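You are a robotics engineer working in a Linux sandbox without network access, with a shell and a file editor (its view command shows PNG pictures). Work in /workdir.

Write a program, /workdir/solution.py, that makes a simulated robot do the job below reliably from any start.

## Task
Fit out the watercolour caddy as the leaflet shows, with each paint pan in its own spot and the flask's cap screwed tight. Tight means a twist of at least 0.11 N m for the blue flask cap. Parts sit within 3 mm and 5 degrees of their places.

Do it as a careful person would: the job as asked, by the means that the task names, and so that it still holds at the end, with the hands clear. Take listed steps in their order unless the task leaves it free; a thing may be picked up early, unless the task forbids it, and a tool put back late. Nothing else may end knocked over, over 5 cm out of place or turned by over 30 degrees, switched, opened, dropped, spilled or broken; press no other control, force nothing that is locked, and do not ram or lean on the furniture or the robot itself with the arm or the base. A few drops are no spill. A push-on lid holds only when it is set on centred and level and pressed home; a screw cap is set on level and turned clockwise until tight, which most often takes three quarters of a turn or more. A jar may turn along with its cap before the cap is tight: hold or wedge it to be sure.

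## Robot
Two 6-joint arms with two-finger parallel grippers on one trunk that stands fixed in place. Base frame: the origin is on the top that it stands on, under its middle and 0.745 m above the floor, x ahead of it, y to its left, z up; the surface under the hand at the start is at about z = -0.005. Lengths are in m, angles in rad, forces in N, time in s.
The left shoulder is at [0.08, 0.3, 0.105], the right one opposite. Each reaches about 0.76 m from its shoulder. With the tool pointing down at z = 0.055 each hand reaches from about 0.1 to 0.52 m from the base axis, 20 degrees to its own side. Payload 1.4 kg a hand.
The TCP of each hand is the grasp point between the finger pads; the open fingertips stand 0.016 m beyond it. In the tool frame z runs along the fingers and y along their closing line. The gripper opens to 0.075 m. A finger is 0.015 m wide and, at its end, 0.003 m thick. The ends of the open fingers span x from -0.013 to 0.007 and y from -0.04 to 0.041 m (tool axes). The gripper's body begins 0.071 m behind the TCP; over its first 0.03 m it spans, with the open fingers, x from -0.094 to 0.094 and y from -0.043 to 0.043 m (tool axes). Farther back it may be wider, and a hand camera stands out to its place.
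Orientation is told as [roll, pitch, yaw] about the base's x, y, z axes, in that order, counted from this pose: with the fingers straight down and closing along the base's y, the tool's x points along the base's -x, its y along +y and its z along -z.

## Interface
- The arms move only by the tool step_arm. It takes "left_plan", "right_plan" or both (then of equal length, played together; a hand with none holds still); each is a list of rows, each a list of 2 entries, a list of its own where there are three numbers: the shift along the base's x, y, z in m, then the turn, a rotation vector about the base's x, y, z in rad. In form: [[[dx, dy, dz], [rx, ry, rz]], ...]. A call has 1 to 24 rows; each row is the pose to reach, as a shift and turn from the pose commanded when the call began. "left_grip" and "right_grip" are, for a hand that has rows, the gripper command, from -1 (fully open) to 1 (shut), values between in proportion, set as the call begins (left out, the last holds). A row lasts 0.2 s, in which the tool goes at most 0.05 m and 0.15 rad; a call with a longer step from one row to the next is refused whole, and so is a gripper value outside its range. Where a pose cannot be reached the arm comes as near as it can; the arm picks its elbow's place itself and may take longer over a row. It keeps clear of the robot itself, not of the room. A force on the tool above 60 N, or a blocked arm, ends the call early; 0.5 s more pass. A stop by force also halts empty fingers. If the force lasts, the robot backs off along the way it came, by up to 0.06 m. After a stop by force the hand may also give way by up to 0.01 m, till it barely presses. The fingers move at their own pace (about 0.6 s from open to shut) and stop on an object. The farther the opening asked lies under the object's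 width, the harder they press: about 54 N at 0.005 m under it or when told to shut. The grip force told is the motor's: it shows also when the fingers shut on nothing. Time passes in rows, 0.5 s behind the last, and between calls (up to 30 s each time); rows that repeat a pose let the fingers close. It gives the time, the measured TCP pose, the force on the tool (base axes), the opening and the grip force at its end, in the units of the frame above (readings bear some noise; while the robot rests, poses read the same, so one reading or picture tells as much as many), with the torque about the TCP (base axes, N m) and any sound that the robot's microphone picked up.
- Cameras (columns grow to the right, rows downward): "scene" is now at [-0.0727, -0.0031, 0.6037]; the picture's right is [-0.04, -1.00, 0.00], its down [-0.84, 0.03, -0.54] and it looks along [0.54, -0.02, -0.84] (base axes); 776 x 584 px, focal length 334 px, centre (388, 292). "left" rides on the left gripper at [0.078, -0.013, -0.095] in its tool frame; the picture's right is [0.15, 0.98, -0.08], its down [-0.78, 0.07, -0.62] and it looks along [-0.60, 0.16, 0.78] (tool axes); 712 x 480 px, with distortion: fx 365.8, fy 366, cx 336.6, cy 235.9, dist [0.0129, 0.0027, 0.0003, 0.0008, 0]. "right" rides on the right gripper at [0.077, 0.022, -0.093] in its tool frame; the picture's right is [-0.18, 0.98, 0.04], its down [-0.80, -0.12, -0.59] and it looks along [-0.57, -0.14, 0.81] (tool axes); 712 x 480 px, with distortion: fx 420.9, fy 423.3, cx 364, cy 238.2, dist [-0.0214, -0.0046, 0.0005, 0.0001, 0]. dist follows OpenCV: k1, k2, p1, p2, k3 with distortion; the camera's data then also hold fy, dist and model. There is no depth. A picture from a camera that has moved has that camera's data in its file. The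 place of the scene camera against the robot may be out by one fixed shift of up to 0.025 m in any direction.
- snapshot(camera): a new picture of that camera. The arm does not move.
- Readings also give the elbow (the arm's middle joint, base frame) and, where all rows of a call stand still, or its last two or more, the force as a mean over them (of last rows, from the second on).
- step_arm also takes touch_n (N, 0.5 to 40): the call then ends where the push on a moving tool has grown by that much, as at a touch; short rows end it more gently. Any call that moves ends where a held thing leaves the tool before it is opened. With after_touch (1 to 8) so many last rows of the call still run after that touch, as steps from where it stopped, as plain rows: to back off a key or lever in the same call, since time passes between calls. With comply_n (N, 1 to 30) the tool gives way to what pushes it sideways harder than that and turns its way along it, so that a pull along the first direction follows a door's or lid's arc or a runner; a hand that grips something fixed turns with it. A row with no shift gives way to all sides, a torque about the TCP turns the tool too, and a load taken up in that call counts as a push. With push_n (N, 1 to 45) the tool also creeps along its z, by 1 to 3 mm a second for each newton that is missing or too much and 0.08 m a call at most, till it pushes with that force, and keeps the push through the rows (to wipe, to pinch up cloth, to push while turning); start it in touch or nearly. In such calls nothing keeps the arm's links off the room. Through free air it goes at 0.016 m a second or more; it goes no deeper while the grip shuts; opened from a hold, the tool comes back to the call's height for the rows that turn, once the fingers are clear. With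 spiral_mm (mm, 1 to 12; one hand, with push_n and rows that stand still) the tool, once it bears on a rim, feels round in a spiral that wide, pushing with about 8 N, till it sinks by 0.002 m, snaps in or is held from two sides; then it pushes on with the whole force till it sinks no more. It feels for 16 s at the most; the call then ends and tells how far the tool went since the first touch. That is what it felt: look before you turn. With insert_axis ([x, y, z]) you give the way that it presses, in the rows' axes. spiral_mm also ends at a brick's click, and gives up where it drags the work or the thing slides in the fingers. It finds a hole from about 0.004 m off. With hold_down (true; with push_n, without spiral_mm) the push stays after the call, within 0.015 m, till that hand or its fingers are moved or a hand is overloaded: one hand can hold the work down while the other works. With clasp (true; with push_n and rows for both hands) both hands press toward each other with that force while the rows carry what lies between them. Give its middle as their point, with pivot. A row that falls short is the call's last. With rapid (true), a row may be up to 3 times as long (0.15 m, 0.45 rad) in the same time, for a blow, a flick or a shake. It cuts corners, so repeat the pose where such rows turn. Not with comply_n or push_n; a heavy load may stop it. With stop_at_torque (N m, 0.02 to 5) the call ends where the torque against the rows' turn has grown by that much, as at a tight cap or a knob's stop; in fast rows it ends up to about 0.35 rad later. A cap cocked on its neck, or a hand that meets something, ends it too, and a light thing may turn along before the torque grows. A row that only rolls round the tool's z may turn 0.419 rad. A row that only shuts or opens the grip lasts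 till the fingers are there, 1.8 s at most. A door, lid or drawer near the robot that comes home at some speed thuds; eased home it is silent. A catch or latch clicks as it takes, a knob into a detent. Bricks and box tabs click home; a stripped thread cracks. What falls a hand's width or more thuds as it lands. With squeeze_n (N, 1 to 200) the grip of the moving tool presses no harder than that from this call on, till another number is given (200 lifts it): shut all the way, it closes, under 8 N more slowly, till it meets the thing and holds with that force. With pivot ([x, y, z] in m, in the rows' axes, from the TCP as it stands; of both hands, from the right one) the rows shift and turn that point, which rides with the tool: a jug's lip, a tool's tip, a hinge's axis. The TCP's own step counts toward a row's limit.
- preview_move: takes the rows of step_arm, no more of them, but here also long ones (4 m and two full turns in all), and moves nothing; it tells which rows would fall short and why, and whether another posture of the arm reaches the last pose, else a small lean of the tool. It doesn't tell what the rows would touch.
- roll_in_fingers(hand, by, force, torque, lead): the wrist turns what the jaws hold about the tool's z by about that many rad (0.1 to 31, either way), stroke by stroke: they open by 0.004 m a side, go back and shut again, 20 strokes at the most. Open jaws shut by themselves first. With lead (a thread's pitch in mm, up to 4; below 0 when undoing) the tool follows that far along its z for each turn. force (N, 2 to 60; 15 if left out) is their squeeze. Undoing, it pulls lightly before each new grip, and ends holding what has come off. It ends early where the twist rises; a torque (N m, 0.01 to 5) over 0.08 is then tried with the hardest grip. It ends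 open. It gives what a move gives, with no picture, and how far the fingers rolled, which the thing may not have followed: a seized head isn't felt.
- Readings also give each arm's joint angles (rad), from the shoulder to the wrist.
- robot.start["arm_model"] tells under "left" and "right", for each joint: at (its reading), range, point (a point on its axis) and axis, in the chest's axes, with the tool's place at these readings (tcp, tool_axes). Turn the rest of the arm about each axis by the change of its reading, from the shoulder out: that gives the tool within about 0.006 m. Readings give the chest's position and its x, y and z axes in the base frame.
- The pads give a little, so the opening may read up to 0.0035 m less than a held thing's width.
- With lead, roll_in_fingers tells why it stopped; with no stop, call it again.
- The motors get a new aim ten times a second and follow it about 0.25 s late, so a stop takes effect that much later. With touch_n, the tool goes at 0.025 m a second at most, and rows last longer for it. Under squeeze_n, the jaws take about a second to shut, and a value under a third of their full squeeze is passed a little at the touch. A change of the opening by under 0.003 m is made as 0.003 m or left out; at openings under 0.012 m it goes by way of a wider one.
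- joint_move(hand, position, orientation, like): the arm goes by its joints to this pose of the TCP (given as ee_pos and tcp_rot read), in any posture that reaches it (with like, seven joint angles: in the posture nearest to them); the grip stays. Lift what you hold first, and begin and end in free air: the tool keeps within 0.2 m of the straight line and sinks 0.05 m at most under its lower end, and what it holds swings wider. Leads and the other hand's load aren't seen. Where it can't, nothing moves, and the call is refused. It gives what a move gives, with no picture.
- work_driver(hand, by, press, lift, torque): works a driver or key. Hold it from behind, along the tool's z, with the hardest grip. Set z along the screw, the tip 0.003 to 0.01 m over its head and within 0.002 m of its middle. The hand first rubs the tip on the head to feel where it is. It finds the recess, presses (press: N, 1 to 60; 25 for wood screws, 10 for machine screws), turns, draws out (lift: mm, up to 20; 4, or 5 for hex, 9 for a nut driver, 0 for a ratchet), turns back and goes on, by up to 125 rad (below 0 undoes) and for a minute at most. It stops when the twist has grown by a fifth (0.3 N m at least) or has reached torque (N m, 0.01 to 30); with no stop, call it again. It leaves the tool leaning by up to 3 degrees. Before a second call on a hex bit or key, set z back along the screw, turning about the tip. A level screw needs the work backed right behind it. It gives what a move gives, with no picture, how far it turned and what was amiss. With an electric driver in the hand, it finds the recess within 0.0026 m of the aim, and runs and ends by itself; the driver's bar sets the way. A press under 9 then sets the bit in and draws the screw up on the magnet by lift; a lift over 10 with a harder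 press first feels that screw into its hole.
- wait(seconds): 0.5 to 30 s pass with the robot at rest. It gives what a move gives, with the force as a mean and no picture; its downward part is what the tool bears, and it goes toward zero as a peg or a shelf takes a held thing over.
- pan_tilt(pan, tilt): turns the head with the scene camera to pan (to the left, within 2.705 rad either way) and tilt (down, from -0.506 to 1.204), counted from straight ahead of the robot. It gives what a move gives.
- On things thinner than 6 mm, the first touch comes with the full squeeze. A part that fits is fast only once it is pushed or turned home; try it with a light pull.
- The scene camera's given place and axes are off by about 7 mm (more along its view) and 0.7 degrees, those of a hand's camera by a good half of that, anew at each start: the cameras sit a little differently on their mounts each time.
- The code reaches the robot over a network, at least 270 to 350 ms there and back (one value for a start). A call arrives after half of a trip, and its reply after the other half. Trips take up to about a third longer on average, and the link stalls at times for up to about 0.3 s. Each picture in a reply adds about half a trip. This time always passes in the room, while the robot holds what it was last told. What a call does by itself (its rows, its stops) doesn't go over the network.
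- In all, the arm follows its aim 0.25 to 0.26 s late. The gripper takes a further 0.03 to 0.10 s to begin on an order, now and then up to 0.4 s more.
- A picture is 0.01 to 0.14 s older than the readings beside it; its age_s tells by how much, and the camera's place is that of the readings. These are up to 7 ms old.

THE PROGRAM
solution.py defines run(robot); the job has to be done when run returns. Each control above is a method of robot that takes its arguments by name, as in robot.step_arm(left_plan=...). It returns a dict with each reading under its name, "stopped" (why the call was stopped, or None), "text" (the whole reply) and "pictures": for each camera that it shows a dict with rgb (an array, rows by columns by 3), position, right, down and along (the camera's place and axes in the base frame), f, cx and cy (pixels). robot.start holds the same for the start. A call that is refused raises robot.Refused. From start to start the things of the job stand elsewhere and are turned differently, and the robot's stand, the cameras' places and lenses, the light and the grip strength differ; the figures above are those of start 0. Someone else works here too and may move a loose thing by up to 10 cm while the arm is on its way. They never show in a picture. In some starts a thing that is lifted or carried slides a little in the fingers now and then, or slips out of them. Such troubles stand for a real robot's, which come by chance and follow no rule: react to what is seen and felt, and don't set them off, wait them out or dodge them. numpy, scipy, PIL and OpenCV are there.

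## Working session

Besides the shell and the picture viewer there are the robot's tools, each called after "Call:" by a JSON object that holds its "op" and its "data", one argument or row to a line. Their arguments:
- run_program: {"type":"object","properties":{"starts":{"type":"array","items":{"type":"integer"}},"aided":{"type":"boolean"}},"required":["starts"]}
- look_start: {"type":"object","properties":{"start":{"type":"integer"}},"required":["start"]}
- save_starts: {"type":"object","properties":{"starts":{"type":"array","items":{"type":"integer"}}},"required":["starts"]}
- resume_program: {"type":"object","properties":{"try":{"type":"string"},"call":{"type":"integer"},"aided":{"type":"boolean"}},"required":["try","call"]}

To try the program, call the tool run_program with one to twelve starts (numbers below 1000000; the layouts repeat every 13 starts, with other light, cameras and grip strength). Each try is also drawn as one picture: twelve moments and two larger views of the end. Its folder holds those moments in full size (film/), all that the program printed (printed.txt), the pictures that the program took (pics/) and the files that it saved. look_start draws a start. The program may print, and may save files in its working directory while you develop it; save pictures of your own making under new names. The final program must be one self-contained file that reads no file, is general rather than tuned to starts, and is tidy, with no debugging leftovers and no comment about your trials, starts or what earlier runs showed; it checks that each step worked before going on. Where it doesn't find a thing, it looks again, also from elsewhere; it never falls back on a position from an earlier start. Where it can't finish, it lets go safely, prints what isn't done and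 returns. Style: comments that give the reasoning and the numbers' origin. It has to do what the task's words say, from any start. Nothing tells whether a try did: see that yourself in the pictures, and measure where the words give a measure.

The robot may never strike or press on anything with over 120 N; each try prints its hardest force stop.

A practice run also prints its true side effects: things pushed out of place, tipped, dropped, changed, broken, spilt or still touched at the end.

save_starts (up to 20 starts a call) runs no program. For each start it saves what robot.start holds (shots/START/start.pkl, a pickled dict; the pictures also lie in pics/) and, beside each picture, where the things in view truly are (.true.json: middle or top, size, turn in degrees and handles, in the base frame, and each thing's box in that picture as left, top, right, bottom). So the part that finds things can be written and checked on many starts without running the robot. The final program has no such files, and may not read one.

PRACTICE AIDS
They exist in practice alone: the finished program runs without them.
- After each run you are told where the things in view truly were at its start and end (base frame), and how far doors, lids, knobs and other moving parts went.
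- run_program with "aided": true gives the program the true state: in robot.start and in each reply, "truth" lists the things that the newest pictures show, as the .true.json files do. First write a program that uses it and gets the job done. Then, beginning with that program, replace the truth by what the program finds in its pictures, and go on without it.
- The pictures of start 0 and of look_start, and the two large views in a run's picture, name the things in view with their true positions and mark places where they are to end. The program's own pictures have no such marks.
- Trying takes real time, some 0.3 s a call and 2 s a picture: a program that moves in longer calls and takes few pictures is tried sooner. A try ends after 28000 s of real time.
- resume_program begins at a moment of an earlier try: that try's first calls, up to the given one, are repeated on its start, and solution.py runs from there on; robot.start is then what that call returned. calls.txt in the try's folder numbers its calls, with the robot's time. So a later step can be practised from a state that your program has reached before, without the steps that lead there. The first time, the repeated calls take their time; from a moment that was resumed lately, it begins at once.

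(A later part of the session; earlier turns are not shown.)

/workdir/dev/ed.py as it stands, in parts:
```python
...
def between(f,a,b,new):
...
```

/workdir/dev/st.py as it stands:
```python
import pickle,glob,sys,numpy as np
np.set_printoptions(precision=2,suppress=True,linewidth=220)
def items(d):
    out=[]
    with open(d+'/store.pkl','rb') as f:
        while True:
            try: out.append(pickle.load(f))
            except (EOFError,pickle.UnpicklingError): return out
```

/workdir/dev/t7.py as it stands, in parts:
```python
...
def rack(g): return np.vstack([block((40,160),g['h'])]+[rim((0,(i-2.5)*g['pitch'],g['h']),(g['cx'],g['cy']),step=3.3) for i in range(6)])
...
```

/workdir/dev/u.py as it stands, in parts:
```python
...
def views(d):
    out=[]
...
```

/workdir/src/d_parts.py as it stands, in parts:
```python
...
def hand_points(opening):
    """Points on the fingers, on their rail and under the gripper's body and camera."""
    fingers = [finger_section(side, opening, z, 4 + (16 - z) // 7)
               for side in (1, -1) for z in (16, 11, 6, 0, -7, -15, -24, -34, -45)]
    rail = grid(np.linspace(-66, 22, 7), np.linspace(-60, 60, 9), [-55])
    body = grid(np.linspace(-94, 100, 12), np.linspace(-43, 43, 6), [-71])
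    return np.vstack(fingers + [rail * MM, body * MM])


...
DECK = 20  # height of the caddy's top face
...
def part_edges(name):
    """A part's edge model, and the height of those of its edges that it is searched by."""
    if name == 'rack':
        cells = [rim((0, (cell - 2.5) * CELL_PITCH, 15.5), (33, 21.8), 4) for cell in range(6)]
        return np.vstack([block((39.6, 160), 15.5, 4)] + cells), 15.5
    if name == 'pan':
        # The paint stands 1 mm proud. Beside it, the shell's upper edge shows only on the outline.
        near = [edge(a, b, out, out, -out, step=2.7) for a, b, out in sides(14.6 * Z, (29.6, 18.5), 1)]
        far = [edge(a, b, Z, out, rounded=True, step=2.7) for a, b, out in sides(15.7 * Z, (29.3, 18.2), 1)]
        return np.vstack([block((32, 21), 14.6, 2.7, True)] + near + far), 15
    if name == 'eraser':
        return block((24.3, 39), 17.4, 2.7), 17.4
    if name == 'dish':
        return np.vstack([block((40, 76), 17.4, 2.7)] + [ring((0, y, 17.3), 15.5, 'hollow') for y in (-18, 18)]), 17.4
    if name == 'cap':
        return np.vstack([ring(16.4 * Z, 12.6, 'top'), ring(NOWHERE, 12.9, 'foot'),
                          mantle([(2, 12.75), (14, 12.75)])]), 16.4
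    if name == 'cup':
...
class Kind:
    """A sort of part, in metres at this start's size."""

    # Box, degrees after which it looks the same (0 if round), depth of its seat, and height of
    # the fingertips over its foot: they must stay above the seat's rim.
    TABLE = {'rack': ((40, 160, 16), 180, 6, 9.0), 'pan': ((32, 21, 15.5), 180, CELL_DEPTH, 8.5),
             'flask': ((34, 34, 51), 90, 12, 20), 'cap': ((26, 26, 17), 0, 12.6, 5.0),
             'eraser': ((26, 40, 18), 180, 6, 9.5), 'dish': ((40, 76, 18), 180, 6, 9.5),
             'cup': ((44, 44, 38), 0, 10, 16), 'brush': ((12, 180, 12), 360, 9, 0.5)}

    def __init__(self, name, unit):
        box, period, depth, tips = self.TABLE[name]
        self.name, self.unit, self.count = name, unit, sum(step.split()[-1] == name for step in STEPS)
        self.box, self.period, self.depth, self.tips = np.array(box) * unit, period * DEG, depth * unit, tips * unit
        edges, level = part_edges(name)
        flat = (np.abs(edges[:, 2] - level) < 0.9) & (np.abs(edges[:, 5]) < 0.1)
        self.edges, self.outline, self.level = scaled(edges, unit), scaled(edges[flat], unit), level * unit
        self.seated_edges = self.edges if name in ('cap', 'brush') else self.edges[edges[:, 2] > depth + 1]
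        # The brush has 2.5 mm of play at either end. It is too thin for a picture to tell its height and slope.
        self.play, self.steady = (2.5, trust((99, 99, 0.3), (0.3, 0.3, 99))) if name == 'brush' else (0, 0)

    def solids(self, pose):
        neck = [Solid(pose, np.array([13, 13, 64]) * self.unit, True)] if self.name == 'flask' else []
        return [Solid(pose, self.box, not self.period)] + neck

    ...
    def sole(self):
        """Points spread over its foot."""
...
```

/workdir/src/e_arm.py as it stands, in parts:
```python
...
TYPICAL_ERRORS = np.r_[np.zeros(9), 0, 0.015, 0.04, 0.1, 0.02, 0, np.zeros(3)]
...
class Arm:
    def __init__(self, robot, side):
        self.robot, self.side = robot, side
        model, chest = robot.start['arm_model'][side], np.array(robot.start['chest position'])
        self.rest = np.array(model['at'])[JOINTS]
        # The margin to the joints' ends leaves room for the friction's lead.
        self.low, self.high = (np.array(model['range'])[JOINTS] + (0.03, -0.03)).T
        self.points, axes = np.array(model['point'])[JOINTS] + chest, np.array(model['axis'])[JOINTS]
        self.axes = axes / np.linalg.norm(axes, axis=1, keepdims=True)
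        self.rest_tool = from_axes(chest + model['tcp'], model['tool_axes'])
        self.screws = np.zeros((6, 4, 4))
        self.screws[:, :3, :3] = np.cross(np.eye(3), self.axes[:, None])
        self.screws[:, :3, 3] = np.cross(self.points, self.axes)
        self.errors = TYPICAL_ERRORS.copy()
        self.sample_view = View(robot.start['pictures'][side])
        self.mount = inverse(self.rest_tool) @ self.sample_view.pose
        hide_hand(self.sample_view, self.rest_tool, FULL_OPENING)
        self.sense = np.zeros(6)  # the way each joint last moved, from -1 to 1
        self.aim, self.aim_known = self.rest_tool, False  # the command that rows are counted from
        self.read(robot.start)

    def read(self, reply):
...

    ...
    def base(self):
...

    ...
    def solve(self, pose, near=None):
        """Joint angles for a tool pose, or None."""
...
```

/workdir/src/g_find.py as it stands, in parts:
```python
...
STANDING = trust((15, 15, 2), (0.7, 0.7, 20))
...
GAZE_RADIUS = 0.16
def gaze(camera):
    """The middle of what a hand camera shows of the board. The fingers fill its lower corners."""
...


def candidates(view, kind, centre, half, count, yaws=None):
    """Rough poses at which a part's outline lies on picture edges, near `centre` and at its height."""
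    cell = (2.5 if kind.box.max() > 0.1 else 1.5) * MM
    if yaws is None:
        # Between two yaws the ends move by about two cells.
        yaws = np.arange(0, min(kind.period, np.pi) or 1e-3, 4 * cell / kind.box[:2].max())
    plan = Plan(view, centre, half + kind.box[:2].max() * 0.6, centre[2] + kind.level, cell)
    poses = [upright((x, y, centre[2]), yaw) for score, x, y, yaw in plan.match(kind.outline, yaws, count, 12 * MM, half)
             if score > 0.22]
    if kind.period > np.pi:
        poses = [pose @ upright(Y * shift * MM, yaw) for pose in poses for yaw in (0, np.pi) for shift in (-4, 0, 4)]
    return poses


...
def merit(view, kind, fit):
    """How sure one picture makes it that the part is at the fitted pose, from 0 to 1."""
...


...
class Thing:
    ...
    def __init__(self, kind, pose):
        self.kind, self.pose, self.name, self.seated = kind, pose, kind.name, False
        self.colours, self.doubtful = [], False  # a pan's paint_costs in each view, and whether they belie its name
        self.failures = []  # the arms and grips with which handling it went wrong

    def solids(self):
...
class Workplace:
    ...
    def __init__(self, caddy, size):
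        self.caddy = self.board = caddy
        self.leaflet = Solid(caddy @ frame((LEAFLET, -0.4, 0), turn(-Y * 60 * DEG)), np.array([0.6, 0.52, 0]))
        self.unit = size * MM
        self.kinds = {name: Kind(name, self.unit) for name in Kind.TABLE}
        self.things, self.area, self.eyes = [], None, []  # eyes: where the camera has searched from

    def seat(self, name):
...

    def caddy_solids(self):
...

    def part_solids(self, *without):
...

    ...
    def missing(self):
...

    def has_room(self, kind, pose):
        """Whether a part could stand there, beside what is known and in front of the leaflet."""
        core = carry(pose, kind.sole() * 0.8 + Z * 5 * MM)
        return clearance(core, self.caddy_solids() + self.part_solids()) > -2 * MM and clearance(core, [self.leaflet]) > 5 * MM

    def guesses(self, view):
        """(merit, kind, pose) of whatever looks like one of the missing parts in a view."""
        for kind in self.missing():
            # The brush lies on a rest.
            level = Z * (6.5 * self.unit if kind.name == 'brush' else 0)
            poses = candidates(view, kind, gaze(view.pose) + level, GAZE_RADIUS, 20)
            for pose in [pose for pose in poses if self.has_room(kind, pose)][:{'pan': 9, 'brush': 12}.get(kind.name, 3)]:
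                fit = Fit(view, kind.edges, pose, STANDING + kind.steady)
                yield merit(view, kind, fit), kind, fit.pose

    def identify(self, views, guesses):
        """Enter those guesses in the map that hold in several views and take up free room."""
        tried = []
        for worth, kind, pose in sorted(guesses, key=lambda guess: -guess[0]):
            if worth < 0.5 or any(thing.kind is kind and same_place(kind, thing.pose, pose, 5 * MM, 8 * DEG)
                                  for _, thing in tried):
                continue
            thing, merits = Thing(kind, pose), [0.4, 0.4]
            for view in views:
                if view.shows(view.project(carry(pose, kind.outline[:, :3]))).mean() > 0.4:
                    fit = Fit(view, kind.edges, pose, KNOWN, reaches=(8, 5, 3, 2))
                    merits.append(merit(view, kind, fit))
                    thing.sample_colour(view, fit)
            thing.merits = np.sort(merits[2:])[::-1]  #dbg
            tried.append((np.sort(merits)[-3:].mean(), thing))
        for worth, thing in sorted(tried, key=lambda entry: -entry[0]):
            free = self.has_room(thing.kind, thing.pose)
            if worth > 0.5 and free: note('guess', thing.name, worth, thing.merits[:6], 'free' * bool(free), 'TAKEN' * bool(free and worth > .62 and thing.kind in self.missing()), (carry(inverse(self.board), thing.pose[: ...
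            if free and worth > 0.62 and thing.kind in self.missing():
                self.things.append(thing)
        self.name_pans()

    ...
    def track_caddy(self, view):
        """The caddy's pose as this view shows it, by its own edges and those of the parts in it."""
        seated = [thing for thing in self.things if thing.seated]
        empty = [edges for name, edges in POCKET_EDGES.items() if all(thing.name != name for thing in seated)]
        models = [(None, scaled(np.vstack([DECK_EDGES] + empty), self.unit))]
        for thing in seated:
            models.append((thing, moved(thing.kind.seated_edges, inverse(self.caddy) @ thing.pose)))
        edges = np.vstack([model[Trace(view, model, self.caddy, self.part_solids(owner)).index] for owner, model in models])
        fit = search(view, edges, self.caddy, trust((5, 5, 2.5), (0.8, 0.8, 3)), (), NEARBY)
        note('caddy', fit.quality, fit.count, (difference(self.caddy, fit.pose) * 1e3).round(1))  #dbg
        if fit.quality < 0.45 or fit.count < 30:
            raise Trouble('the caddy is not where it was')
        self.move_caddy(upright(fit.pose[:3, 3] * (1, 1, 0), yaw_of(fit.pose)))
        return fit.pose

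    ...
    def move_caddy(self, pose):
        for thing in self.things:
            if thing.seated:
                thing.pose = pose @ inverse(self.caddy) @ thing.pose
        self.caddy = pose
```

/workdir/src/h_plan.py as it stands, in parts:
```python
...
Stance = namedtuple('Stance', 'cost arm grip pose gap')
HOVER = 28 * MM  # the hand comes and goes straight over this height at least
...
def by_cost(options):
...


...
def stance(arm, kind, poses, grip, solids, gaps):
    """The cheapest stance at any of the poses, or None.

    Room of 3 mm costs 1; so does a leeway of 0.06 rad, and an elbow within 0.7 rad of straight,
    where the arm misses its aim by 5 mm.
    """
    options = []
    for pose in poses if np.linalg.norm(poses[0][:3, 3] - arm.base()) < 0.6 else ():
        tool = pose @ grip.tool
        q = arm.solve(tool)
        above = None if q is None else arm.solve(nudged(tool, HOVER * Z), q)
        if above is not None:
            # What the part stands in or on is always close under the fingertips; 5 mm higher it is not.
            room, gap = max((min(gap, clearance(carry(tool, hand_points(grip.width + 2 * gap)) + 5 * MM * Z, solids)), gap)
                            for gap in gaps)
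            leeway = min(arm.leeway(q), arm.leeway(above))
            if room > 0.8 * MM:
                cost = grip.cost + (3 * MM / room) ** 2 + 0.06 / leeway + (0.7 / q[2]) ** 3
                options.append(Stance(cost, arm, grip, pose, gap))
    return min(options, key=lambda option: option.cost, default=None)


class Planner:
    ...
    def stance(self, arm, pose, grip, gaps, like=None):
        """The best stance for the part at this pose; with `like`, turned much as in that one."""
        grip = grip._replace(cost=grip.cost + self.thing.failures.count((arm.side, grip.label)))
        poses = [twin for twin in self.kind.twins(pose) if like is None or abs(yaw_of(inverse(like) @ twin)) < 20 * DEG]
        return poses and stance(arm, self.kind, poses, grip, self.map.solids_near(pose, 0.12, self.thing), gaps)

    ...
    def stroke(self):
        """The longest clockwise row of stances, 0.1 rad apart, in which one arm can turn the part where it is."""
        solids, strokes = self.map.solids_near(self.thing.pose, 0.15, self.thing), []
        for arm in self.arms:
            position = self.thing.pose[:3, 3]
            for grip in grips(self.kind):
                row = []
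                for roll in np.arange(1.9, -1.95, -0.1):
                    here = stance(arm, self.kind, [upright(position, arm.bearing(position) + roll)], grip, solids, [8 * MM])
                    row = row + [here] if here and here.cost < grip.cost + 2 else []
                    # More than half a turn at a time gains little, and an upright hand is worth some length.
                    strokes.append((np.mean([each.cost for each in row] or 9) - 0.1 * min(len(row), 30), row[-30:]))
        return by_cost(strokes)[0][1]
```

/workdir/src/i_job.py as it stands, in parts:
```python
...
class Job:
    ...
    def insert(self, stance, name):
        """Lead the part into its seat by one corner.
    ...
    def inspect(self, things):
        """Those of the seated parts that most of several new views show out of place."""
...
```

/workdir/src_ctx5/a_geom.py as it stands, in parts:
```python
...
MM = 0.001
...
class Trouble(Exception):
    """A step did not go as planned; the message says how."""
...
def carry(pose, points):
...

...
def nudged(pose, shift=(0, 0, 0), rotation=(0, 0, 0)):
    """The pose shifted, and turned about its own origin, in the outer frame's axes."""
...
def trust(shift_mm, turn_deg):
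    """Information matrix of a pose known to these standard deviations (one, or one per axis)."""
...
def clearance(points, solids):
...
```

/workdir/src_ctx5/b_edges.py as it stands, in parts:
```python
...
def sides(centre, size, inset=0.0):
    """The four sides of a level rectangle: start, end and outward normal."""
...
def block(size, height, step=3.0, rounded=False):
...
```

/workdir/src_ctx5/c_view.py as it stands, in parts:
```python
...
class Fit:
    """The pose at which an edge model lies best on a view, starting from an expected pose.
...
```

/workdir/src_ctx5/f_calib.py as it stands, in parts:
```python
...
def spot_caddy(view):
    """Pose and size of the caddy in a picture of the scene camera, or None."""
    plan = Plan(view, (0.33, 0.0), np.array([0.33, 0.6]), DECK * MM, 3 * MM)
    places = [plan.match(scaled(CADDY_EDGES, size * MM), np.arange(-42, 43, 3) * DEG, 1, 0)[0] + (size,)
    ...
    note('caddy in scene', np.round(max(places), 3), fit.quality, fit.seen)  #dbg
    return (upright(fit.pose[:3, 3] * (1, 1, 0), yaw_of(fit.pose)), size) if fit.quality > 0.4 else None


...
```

```bash
cd /workdir; sed -n 75,130p src/f_calib.py; sed -n 94,125p src/a_geom.py; sed -n 60,205p src/c_view.py; cat dev/sumr.py
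```

```text
        in_tool = arm.mount @ seen
        spread = np.array([untwist(inverse(in_tool) @ twist(step) @ in_tool)
                           for step in np.diag([0.6 * MM] * 3 + [0.2 * DEG] * 3)])
        covariance = spread.T @ spread + 2 * np.linalg.inv(fit.information + trust(30, 6))
        rows.append((arm, q, seen, np.linalg.inv(np.linalg.cholesky(covariance))))

    def misses(unknowns):
        for arm, own in zip(arms, unknowns[1:].reshape(len(arms), -1)):
            arm.errors = TYPICAL_ERRORS + own * ERROR_SPREAD
        growth = 1 + 0.05 * unknowns[0]
        return np.array([weight @ untwist(inverse(frame(seen[:3, 3] * growth, seen[:3, :3]))
                                          @ inverse(arm.tool(q) @ arm.mount) @ caddy)
                         for arm, q, seen, weight in rows])

    unknowns, trusted = np.zeros(1 + len(arms) * len(ERROR_SPREAD)), np.ones((len(rows), 1))
    for _ in range(3):
        unknowns = least_squares(lambda u: np.r_[(misses(u) * trusted).ravel(), u], unknowns, max_nfev=3).x
        wrong = np.sqrt((misses(unknowns) ** 2).mean(1, keepdims=True))
        trusted = 1 / (1 + (wrong / 3) ** 2)
    note('calib', wrong.ravel().round(1), [(arm.errors * 1e3).round(0) for arm in arms])  #dbg
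    return 1 + 0.05 * unknowns[0], wrong.ravel()


def sight_caddy(arm, caddy, size):
    """Look at the caddy from all stances and return the good sightings.

    A first round finds it by a wide search wherever that is unmistakable; with the errors that
    follow from those, the second round knows where to expect it in every picture.
    """
    views = []
    for q in calibration_postures(arm, caddy):
        arm.move([q])
        views.append((arm.q, arm.snapshot()))
    arm.mount = find_mount(arm, [view for _, view in views])
    edges, growth = scaled(CADDY_EDGES, size * MM), 1.0
    for first_round in (True, False):
        sightings = []
        for q, view in views:
            view.pose = arm.tool(q) @ arm.mount
            hide_hand(view, arm.tool(q), arm.opening)
            expected = frame(view.pose[:3, 3] + (caddy[:3, 3] - view.pose[:3, 3]) / growth, caddy[:3, :3])
            fit = (find_caddy(view, edges, expected) if first_round
                   else Fit(view, edges, expected, trust(30, 6), reaches=(10, 8, 5, 3, 2, 2)))
            note('sight', arm.side, fit.quality, fit.seen, (difference(expected, fit.pose) * 1e3).round(0))  #dbg
            if fit.quality > 0.65 and fit.seen > 0.15:
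                sightings.append((arm, q, fit, view.pose))
        if len(sightings) < (1 if first_round else 5):
            raise Trouble(f'the {arm.side} camera did not see the caddy well enough')
        growth = fit_errors(sightings, caddy)[0]
    return sightings
class Solid:
    """A box or cylinder that stands on its pose's origin."""

    def __init__(self, pose, size, round_=False):
        self.pose, self.size, self.radius = pose, size, size[0] / 2 * round_

    def top(self):
        return self.pose[2, 3] + self.size[2]

    def distance(self, points):
        """How far the points are from it, below zero inside. What lies under it counts as inside."""
        local = (points - self.pose[:3, 3]) @ self.pose[:3, :3]
        beyond = np.abs(local[:, :2]) - self.size[:2] / 2 + self.radius
        beside = np.linalg.norm(beyond.clip(0), axis=1) + beyond.max(1).clip(None, 0) - self.radius
        return np.maximum(beside, local[:, 2] - self.size[2])

    def hides(self, eye, points):
        origin = (eye - self.pose[:3, 3]) @ self.pose[:3, :3]
        rays = (points - eye) @ self.pose[:3, :3] + 1e-12
        a, b = (self.size * (-0.5, -0.5, 0) - origin) / rays, (self.size * (0.5, 0.5, 1) - origin) / rays
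        enter, leave = np.minimum(a, b).max(1), np.maximum(a, b).min(1)
        return (enter < leave) & (enter < 0.995) & (leave > 0)


def clearance(points, solids):
    return min((solid.distance(points).min() for solid in solids), default=np.inf)
        if margin:
            cv2.polylines(self.valid, [hull], True, 0, 2 * margin)


class Trace:
    """The samples of an edge model that show in a view, with their pixels and normals."""

    def __init__(self, view, edges, pose, blockers=()):
        seen = moved(edges, inverse(view.pose) @ pose)
        points = seen[:, :3]
        front1, front2 = (seen[:, 6:9] * points).sum(1) < 0, (seen[:, 9:12] * points).sum(1) < 0
        facing = np.where(seen[:, 15] > 0, front1 != front2, front1 | front2)
        self.possible = max(1, facing.sum())
        keep = np.flatnonzero(facing & (points[:, 2] > 0.02) & view.shows(view.pixels(points)))
        for solid in blockers:
            keep = keep[~solid.hides(view.pose[:3, 3], carry(pose, edges[keep, :3]))]
        seen, points = seen[keep], points[keep]
        self.index, self.points, self.pixels = keep, edges[keep, :3], view.pixels(points)
        tangent = view.pixels(points + 1e-4 * seen[:, 3:6]) - self.pixels
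        self.tangent = tangent / (np.linalg.norm(tangent, axis=1, keepdims=True) + 1e-12)
        self.normal = self.tangent[:, ::-1] * [-1, 1]
        self.signed = np.abs(seen[:, 12:15]).sum(1) > 0
        darkward = view.pixels(points + 1e-4 * seen[:, 12:15]) - self.pixels
        self.normal[(darkward * self.normal).sum(1) < 0] *= -1

    def snap(self, view, reach):
        """Offset (pixels) and contrast of the likeliest picture edge within reach of each sample."""
        across = np.arange(-int(np.ceil(reach)) - 2, int(np.ceil(reach)) + 3)
        along = np.array([-2.25, -0.75, 0.75, 2.25])
        grid = (self.pixels[:, None, None] + along[:, None, None] * self.tangent[:, None, None]
                + across[:, None] * self.normal[:, None, None])
        profile = view.colours(grid).mean(1)
        slope = (profile[:, 2:] - profile[:, :-2]) / (profile.mean((1, 2), keepdims=True) + 25)
        response = np.where(self.signed[:, None], -slope.mean(2), np.sqrt((slope ** 2).mean(2)))
        before, here, after = response[:, :-2], response[:, 1:-1], response[:, 2:]
        merit = (((here >= before) & (here > after)) * np.sqrt(np.maximum(here, 0))
                 * np.exp(-(across[2:-2] / reach) ** 2))
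        best = np.arange(len(merit)), merit.argmax(1)
        fine = 0.5 * (before - after)[best] / np.minimum((before - 2 * here + after)[best], -1e-9)
        found = merit[best] > 0
        return np.where(found, across[2:-2][best[1]] + fine, 0), np.where(found, here[best], 0)


class Fit:
    """The pose at which an edge model lies best on a view, starting from an expected pose.

    `prior` is the expected pose's information matrix, in the model's axes. The result holds the
    pose, the share of the visible samples that met an edge (`quality`), the share of the model
    that is visible (`seen`), and what the picture alone tells about the pose (`information`).
    """

    def __init__(self, view, edges, expected, prior, blockers=(), start=None, reaches=(6, 4, 2.5, 2)):
        self.pose = expected if start is None else start
        self.quality, self.seen, self.count, self.information = 0.0, 0.0, 0, np.zeros((6, 6))
        to_camera = inverse(view.pose)
        for reach in reaches:
            self.trace = trace = Trace(view, edges, self.pose, blockers)
            self.count, self.seen = len(trace.index), len(trace.index) / trace.possible
            if self.count < 6:
                self.quality = 0.0
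                return
            offset, contrast = trace.snap(view, reach)
            targets = trace.pixels + offset[:, None] * trace.normal
            # An edge of 4 % contrast, just above the grain, counts half.
            clear = contrast ** 2 / (contrast ** 2 + 0.04 ** 2)
            for _ in range(2):
                in_camera = to_camera @ self.pose
                points = carry(in_camera, trace.points)
                miss = ((targets - view.pixels(points)) * trace.normal).sum(1)
                gain = trace.normal * view.focal / points[:, 2:]
                push = np.c_[gain, -(gain * points[:, :2]).sum(1) / points[:, 2]] @ in_camera[:3, :3]
                jacobian = np.c_[push, np.cross(trace.points, push)]
                weighted = jacobian.T * (clear / (1 + (miss / (0.3 * reach)) ** 2))
                self.information = weighted @ jacobian
                drift = untwist(inverse(expected) @ self.pose)
                step = np.linalg.solve(self.information + prior, weighted @ miss - prior @ drift)
                self.pose = self.pose @ twist(step)
            self.miss, self.clear = miss - jacobian @ step, clear
            self.quality = float((clear * (np.abs(self.miss) < 1.0)).mean())


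def likeliest(view, edges, poses, blur, count=1):
    """Those of the given poses at which most of a model's edges lie along the picture's edges."""
    field = orientation_field(view.image, view.valid, blur)
    edges = edges[::len(edges) // 150 + 1]
    scores = []
    for batch in np.array_split(inverse(view.pose) @ poses, len(poses) // 500 + 1):
        rotations = batch[:, :3, :3].transpose(0, 2, 1)
        points = edges[:, :3] @ rotations + batch[:, None, :3, 3]
        pixels = view.pixels(points)
        tangent = view.pixels(points + 1e-3 * edges[:, 3:6] @ rotations) - pixels
        wanted = -doubled(tangent / (np.linalg.norm(tangent, axis=2, keepdims=True) + 1e-12))
        scores.append((cv2.remap(field, pixels.astype(np.float32), None, cv2.INTER_NEAREST) * wanted).sum((1, 2)))
    return [poses[i] for i in np.argsort(-np.concatenate(scores))[:count]]


def offsets(shifts, turns):
    """All combinations of these shifts (mm) along and turns (degrees) about x, y and z, as poses."""
    return np.array([twist(step) for step in grid(*shifts, *turns) * np.repeat((MM, DEG), 3)])


def search(view, edges, expected, prior, blockers, around):
    """The best fit from the expected pose and from the likeliest of the offsets around it."""
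    starts, visible = [expected], edges[Trace(view, edges, expected, blockers).index]
    if len(visible) > 5:
        starts += likeliest(view, visible, expected @ around, 1.5, 3)
    fits = [Fit(view, edges, expected, prior, blockers, start) for start in starts]
    # Another start has to do clearly better than the expected one.
    return max(fits, key=lambda fit: fit.quality + 0.04 * (fit is fits[0]))


class Plan:
    """A view resampled as a map of the level plane at a given height."""

    def __init__(self, view, centre, half, height, cell):
        self.cell, self.height = cell, height
        self.corner = np.asarray(centre)[:2] - half
        xs, ys = (np.arange(0, 2 * h, cell) for h in np.ones(2) * half)
        grid = np.stack(np.broadcast_arrays(self.corner[0] + xs, self.corner[1] + ys[:, None], height), -1)
        pixels = view.project(grid)
        self.image, self.valid = view.colours(pixels), view.shows(pixels).astype(np.float32)
        self.field = cv2.split(orientation_field(self.image, self.valid, 1.0))

    def match(self, edges, yaws, count, apart, within=1.0):
        """The best places (score, x, y, yaw) for a model's level edges, `within` of the map's middle."""
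        radius = int(np.abs(edges[:, :2]).max() * 1.42 / self.cell) + 2
        best, best_yaw = np.full(self.valid.shape, -1.0), np.zeros(self.valid.shape)
        for yaw in yaws:
            turned = moved(edges, upright(NOWHERE, yaw))
            column, row = np.rint(turned[:, :2] / self.cell).astype(int).T + radius
            score = 0
            for channel, wanted in zip(self.field, doubled(np.c_[-turned[:, 4], turned[:, 3]]).T):
                kernel = np.zeros((2 * radius + 1,) * 2, np.float32)
                np.add.at(kernel, (row, column), wanted / len(edges))
                score = score + cv2.filter2D(channel, -1, kernel, borderType=cv2.BORDER_CONSTANT)
            best_yaw[score > best] = yaw
            best = np.maximum(best, score)
        rows, columns = np.indices(best.shape)
        best[np.hypot(rows - best.shape[0] / 2, columns - best.shape[1] / 2) * self.cell > within] = -1
        places = []
        for _ in range(count):
            row, column = np.unravel_index(best.argmax(), best.shape)
            places.append((best[row, column], *(self.corner + self.cell * np.array([column, row])),
                           best_yaw[row, column]))
            cv2.circle(best, (int(column), int(row)), int(apart / self.cell), -1.0, -1)
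        return places
import sys,glob,re
for d in sorted(glob.glob(f'/workdir/runs/{sys.argv[1]}_*'),key=lambda d:int(d.split('start')[1])):
    L=open(d+'/notes.txt').read().split('\n')
    pr=[l for l in L if 'PRESSED' in l]; names=[re.search(r'PRESSED (.*?) \(',l)[1] for l in pr]
    print('==',d.split('/')[-1],'routes',sum('ROUTE' in l for l in L),'presses',len(pr),'repeated',sorted({n for n in names if names.count(n)>1}),'turns',sum('TURN' in l for l in L),[l for l in L if 'CHECKPOINT' in l][-1:])
    for l in L:
        if re.search('TROUBLE|STOP|TEXT',l): print('   ',l[:170])
    print('   ',[l for l in L if 'VOTES' in l][-1:])
```

```bash
cd /workdir; cp -r src src_ctx6; ls dev | tr '\n' ' '; grep -h "ROUTE brush" runs/0{19,2}*/notes.txt | head -20; cat > /tmp/e1.py <<'EOF'
import sys; sys.path.insert(0,'/workdir/dev'); from ed import *
import inspect; print(inspect.getsource(sub), inspect.getsource(between))
EOF
python3 /tmp/e1.py; cat dev/u.py | head -40
```

```text
P.pkl base.py build.py cad.pkl col.pkl colours.pkl d_parts_G.py dbg.py e1.py e2.py ed.py fake.py fing.pkl last.py map_39.pkl map_40.pkl map_41.pkl map_42.pkl map_43.pkl map_44.pkl map_45.pkl map_47.pkl map_48.pkl map_49.pkl mont.py obs.pkl seated.py seg.sh st.py stg.sh sumr.py t1.py t10.py t11.py t12.py t13.py t14.py t15.py t16.py t17.py t18.py t19.py t2.py t20.py t21.py t22.py t23.py t24.py t25.py t26.py t27.py t28.py t29.py t3.py t30.py t31.py t32.py t33.py t34.py t35.py t4.py t5.py t6.py t7.py t8.py t9.py things.pkl truth.pkl u.py viewposes.pkl vis0.py x1.py x2.py x3.py x4.py x5.py x6.py [665] ROUTE brush left True 0.641 0.737 (3, 0)
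[757] ROUTE brush left True 0.46 0.696 (3, 0)
[842] ROUTE brush left True 0.5 0.704 (3, 0)
[865] ROUTE brush left True 0.458 0.86 (3, 0)
[883] ROUTE brush left True 0.455 0.86 (3, 0)
def sub(f,a,b,n=1):
    f='/workdir/src/'+f; s=open(f).read(); assert a in s,(f,a); open(f,'w').write(s.replace(a,b) if n==0 else s.replace(a,b,n))
 def between(f,a,b,new):
    f='/workdir/src/'+f; s=open(f).read(); i=s.index(a); j=s.index(b,i) if b else len(s); open(f,'w').write(s[:i]+new+s[j:])

# offline helpers: loads src + dbg into this namespace
import sys,glob,pickle,os
sys.path.insert(0,'/workdir/dev')
for f in sorted(glob.glob('/workdir/src/*.py'))+['/workdir/dev/dbg.py']: exec(compile(open(f).read(),f,'exec'))
from st import items
def store(*a): pass
def unpack(p): return dict(p,rgb=cv2.imdecode(p['rgb'],1))
def views(d):
    out=[]
    for it in items(d):
        if it[1]=='calib': cal=it[2:]
        if it[1]=='view':
            v=View(unpack(it[8])); v.pose=it[4]; hide_hand(v,it[5],it[6]); v.tag=it[3]; v.truth=it[7]; v.call=it[0]; v.tool=it[5]; v.side=it[2]; v.opening=it[6]; out.append(v)
    return cal,out
def crop(v,c,r,things=(),size=300):
    px=v.project(np.array(c)); k=size/(2*r*v.focal[0]/np.linalg.norm(v.pose[:3,3]-c))
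    A=np.array([[k,0,size/2-k*px[0]],[0,k,size/2-k*px[1]]]); im=cv2.warpAffine(v.image[:,:,::-1].astype(np.uint8),A,(size,size),flags=cv2.INTER_CUBIC)
    for E,T,*col in things:
      for p in Trace(v,E,T).pixels: cv2.circle(im,tuple(((A@np.r_[p,1])*16).astype(int)),16,col[0] if col else (0,255,0),-1,cv2.LINE_AA,4)
    return np.ascontiguousarray(im[::-1,::-1])
def label(im,t): cv2.putText(im,t,(3,14),0,.45,(0,0,0),3); cv2.putText(im,t,(3,14),0,.45,(0,255,255),1); return im
def sheet(ims,cols=6,out='/workdir/v/a.jpg'):
    ims=list(ims)
    while len(ims)%cols: ims.append(ims[0]*0)
    cv2.imwrite(out,np.vstack([np.hstack(ims[i:i+cols]) for i in range(0,len(ims),cols)]),[1,88])

def load(d,check,tag=None):
    its=items(d); st=[it for it in its if it[1]=='check' and it[2]==check][0]
    job=revive(st[3],None); out=[]
    for it in its:
        if it[1]=='view' and (tag is None or (tag(it) if callable(tag) else it[3]==tag)): out.append(mkview(it))
    return job,out
def mkview(it):
    v=View(unpack(it[8])); v.pose=it[4]; hide_hand(v,it[5],it[6]); v.tag=it[3]; v.truth=it[7]; v.call=it[0]; v.tool=it[5]; v.side=it[2]; v.opening=it[6]; return v
```

```bash
cd /workdir; cat > /tmp/e2.py <<'EOF'
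import sys; sys.path.insert(0,'/workdir/dev'); from ed import *
# ---- parts
f='d_parts.py'
sub(f,"for side in (1, -1) for z in (16, 11, 6, 0, -7, -15, -24, -34, -45)]","for side in (1, -1) for z in range(16, -50, -5)]")
sub(f,"sides(14.6 * Z, (29.6, 18.5), 1)","sides(14.5 * Z, (29.4, 18.4), 1)")
sub(f,"sides(15.7 * Z, (29.3, 18.2), 1)","sides(15.6 * Z, (29.1, 18.1), 1)")
sub(f,"block((32, 21), 14.6, 2.7, True)","block((31.8, 20.85), 14.5, 2.7, True)")
sub(f,"CELL_DEPTH, 8.5)","CELL_DEPTH, 9.0)")
sub(f,"360, 9, 0.5)","360, 0, 0.5)")
between(f,"        # The brush has 2.5 mm of play","\n    def solids(self, pose)",
'''        # The brush has 2.5 mm of play to either end stop, and these stand 10 mm over its seat.
        self.play, self.fence = (2.5, 10) if name == 'brush' else (0, 0)
        # It is too thin for a picture to tell its height and slope, so these stay as expected.
        self.steady = trust((99, 99, 0.3), (0.3, 0.3, 99)) * (name == 'brush')
''')
# ---- calibration
sub('f_calib.py',"if fit.quality > 0.4 else None","if fit.quality > 0.3 else None")
sub('f_calib.py',"""    views = []
    for q in calibration_postures""","""    arm.errors, views = TYPICAL_ERRORS, []
    for q in calibration_postures""")
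sub('e_arm.py',"TYPICAL_ERRORS.copy()","TYPICAL_ERRORS")
# ---- finding
f='g_find.py'
sub(f,"for yaw in (0, np.pi) for shift in (-4, 0, 4)]","for yaw in (0, np.pi) for shift in range(-12, 13, 6)]")
sub(f,"""        self.failures = []  # the arms and grips with which handling it went wrong
""","""        self.caught = False  # whether it was left in its seat but did not sink home
""")
sub(f,"""        self.things, self.area, self.eyes = [], None, []  # eyes: where the camera has searched from
""","""        self.things, self.area, self.caddy_lost = [], None, False
        self.eyes = []  # where the camera has searched from
        self.failures = []  # the arms and grips with which the present step went wrong
""")
between(f,"    def has_room(self","    def identify(self",
'''    def has_room(self, kind, pose):
        """Whether a part could stand there: on something, beside what is known and in front of the leaflet."""
        core = carry(pose, kind.sole() * 0.8 + Z * 5 * MM)
        room = clearance(core, self.caddy_solids() + self.part_solids())
        return room > -2 * MM and min(room, pose[2, 3]) < 12 * MM and clearance(core, [self.leaflet]) > 5 * MM

    def guesses(self, view):
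        """(merit, kind, pose) of whatever looks like one of the missing parts in a view."""
        # The brush lies on a rest. After a mishap a part may also be on the board, the deck or a rack.
        landings = (0, DECK, DECK + 10) if self.failures else ()
        for kind in self.missing():
            for level in {6.5 * (kind.name == 'brush'), *landings}:
                poses = candidates(view, kind, gaze(view.pose) + Z * level * self.unit, GAZE_RADIUS, 20)
                for pose in [pose for pose in poses if self.has_room(kind, pose)][:{'pan': 9, 'brush': 20}.get(kind.name, 3)]:
                    fit = Fit(view, kind.edges, pose, STANDING + kind.steady)
                    yield merit(view, kind, fit), kind, fit.pose

''')
sub(f,'''    def identify(self, views, guesses):
        """Enter those guesses in the map that hold in several views and take up free room."""
        tried = []
''','''    def identify(self, views, least):
        """Enter those guesses in the map that take up free room and have that mean merit in three views."""
        guesses, tried = [guess for view in views for guess in self.guesses(view)], []
''')
sub(f,"bool(free and worth > .62 and","bool(free and worth > least and")
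sub(f,"if free and worth > 0.62 and","if free and worth > least and")
sub(f,"""        if fit.quality < 0.45 or fit.count < 30:
""","""        if fit.quality < 0.45 or fit.count < 30:
            self.caddy_lost = True
""")
sub(f,"""        self.caddy = pose
""","""        self.caddy, self.caddy_lost = pose, False
""") if open('/workdir/src/'+f).read().endswith("self.caddy = pose\n") else None
# ---- planning
f='h_plan.py'
between(f,"    Room of 3 mm costs 1;","    return min(options, key",
'''    Each of these costs 1: a gap of 2.5 mm, room of 4 mm round the hand, a leeway of 0.06 rad, and an
    elbow within 0.7 rad of straight, where the arm misses its aim by 5 mm.
    """
    options = []
    for pose in poses if np.linalg.norm(poses[0][:3, 3] - arm.base()) < 0.6 else ():
        tool = pose @ grip.tool
        q = arm.solve(tool)
        above = None if q is None else arm.solve(nudged(tool, HOVER * Z), q)
        for gap in gaps if above is not None else ():
            # What the part stands in or on is always close under the fingertips; 5 mm higher it is not.
            points = carry(tool, hand_points(grip.width + 2 * gap))
            points[:, 2] = points[:, 2].clip(points[:, 2].min() + 5 * MM)
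            room, leeway = clearance(points, solids), min(arm.leeway(q), arm.leeway(above))
            if room > 0.8 * MM:
                cost = grip.cost + (2.5 * MM / gap) ** 2 + (4 * MM / room) ** 2 + 0.06 / leeway + (0.7 / q[2]) ** 3
                options.append(Stance(cost, arm, grip, pose, gap))
''')
sub(f,"self.thing.failures.count","self.map.failures.count")
sub(f,"""        return by_cost(strokes)[0][1]""","""        stroke = by_cost(strokes)[0][1]
        if len(stroke) < 4:
            raise Trouble(f'no arm can turn the {self.thing.name}')
        return stroke""")
EOF
python3 /tmp/e2.py; tail -5 src/g_find.py; cat dev/t33.py dev/t34.py dev/t35.py | cut -c1-220 | head -60; cat dev/fake.py | head -30
```

```text
    def move_caddy(self, pose):
        for thing in self.things:
            if thing.seated:
                thing.pose = pose @ inverse(self.caddy) @ thing.pose
        self.caddy, self.caddy_lost = pose, False
from t32 import *
O=np.array([np.exp(r['p']-r['w']) for r in R]); L=np.array([names.index(r['true']) for r in R]); close=np.array([r['close'] for r in R])
KG=grid(np.linspace(.75,1.25,21),np.linspace(0,.9,19))
def costs(O,P,s0,s1,ks):
    k,g=KG.T[:,:,None]
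    M=k[...,None]*np.sqrt(P**2+g[...,None]**2*(1-P**2)); sig=s0+s1*g
    c=((O[:,None,None]-M)**2).sum(-1)/sig**2+((k-1)/ks)**2+6*np.log(sig/s0)
    return c.min(1)
from scipy.optimize import minimize
for par in ((.03,.1,.07),(.03,.2,.07),(.025,.15,.08)):
  P=np.array([PAINTS[n] for n in names])*.95
  for i,n in enumerate(names):
    o=O[L==i]; w=1+3*close[L==i]
    P[i]=minimize(lambda p:(w*np.minimum(costs(o,p[None],*par)[:,0],20)).sum(),P[i],method='Nelder-Mead',options=dict(xatol=.003,fatol=.1)).x
  print(par,{n:tuple(float(x) for x in p.round(2)) for n,p in zip(names,P)})
  C=np.vstack([costs(o,P,*par) for o in np.array_split(O,10)])
  own=C[np.arange(len(L)),L]; print('own cost pct',np.percentile(own,[50,90,99,100]))
  ex=own-C.min(1); print('single wrong',(ex>0).mean(),[(R[i]['true'],names[C[i].argmin()],round(ex[i])) for i in np.argsort(-ex)[:7]])
  Co=C.copy(); Co[np.arange(len(L)),L]=999; print('close margins',np.sort((Co.min(1)-own)[close]).round(0)[:12])
  out=[]
  for run in sorted({r['run'] for r in R}):
    idx=[[j for j,r in enumerate(R) if r['run']==run and r['true']==n and not r['close']] for n in names]
    M=np.array([np.minimum(C[j]-C[j].min(1,keepdims=True),20).mean(0) if j else 20-20*np.eye(12)[k] for k,j in enumerate(idx)]); d=np.diag(M)
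    sw=M+M.T-d[:,None]-d[None]+999*np.eye(12); out.append((sw.min(),(d-M.min(1)).max()))
  print(np.sort(np.array(out)[:,0]).round(0),np.array(out)[:,1].max())
from u import *
import u; u.note=lambda *a:None
job,vs=load('/workdir/runs/023_start69','yellow pan',lambda it:it[0] in (180,330,341,384,472,605))
ims=[]
for v in vs:
    name=v.tag.split(' ',1)[1]; k=job.map.kinds['pan']; g=[g for g in grips(k) if g.label==((0,0) if v.call==472 else (1,0))][0]
    held=inverse(g.tool)
    ray=carry(inverse(v.tool),v.pose[:3,3]); ray/=np.linalg.norm(ray)
    for s in (-3,0,3,6):
        f=Fit(v,moved(k.edges,held),v.tool,IN_HAND,start=v.tool@frame(ray*s*MM)); print(v.call,s,round(f.quality,2),(untwist(inverse(v.tool)@f.pose)*1e3).round(1))
    f=search(v,moved(k.edges,held),v.tool,IN_HAND,(),SLIPS)
    ims.append(label(crop(v,carry(f.pose@held,Z*.01),.024,[(k.edges,f.pose@held)],500),str(v.call)))
sheet(ims,3)
from u import *
import u,re; u.note=lambda *a:None
out=[]
for d in sorted(glob.glob('/workdir/runs/02[23]_start*')):
    its=items(d); job=revive([it for it in its if it[1]=='check'][0][3],None)
    L=open(d+'/notes.txt').read().split('\n')
    for it in its:
        if it[1]=='view' and it[3].startswith(('take','insert')):
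            a=[a for a in job.arms if a.side==it[2]][0]; q=a.solve(nudged(it[5],-Z*(.02 if it[3][0]=='t' else 0)))
            pl=[np.array(re.findall(r'\[([^\]]*)\]',l)[2].split(),float) for l in L if 'play' in l and 'True' in l and it[0]<int(l[1:].split(']')[0])<=it[0]+2]
            if q is not None and pl: out.append((q[2],np.linalg.svd(a.chain(q)[1]*[[1],[1],[1],[.2],[.2],[.2]])[1][-1],max(np.linalg.norm(p[:3]) for p in pl),d[-11:],it[0],it[3],q.round(2)))
print(a.low,a.high)
out.sort(key=lambda o:o[0])
for o in out[:16]: print(*[round(x,3) if isinstance(x,float) else x for x in o])
A=np.array([o[:3] for o in out])
for lo in np.arange(.4,2.6,.2):
    m=(A[:,0]>lo)&(A[:,0]<=lo+.2)
    if m.any(): print(round(lo,1),m.sum(),np.percentile(A[m,2],[50,90,100]).round(1))
from u import *
TR=pickle.load(open('/workdir/dev/truth.pkl','rb'))
class Fake:
    def __init__(s,n): s.start=pickle.load(open(f'/workdir/shots/{n}/start.pkl','rb')); s.truth=None
def fake_job(n):
    job=Job(Fake(n)); tr=TR[n%13]; c=tr['walnut watercolour caddy']
    for a in job.arms:
        a.errors[2]=-c['foot_top_z'][0]; a.log=[]
        def play(rows,free=True,a=a,**o): a.log.append(np.array(rows)); a.q=rows[-1]
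        a.play=play; a.look=lambda a=a: (a.side,a.q)
    job.map=m=Workplace(upright((*c['centre'][:2],0),np.radians(c['yaw']+90)),c['size'][0]/.28)
    return job,tr
def fill(job,tr):
    m=job.map
    for n,t in tr.items():
        for key,kn in (('rack','rack'),('paint','pan'),('flask','flask'),('eraser','eraser'),('dish','dish'),('cup','cup')):
            if key in n:
                k=m.kinds[kn]; th=Thing(k,upright((*t['centre'][:2],0),np.radians(t['yaw']+(90 if (t['size'][0]>t['size'][1])!=(k.box[0]>k.box[1]) else 0))))
                if kn=='pan': th.name=n.split()[0]+' pan'
                m.things.append(th); break
    for kn,p in dict(eraser=(68,-488,0),dish=(-30,-505,0),cup=(158,-490,0),cap=(5,-425,0),brush=(160,230,6)).items():
        if m.kinds[kn] in m.missing(): m.things.append(Thing(m.kinds[kn],m.caddy@frame(np.array(p)*m.unit)))
if __name__=='__main__':
  import time
  for n in range(0,13,2):
    job,tr=fake_job(n); t=time.time()
    for a in job.arms: job.park(a)
    S=job.map.spots(); L=job.look_at(S,3); fill(job,tr); A={a.side:a for a in job.arms}
    cov=[sum(A[s].would_see(q,carry(th.pose,th.kind.outline[:,:3])).mean()>.7 and np.linalg.norm(gaze(A[s].tool(q)@A[s].mount)-th.pose[:3,3])<GAZE_RADIUS for s,q in L) for th in job.map.things]
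    out=[]
```

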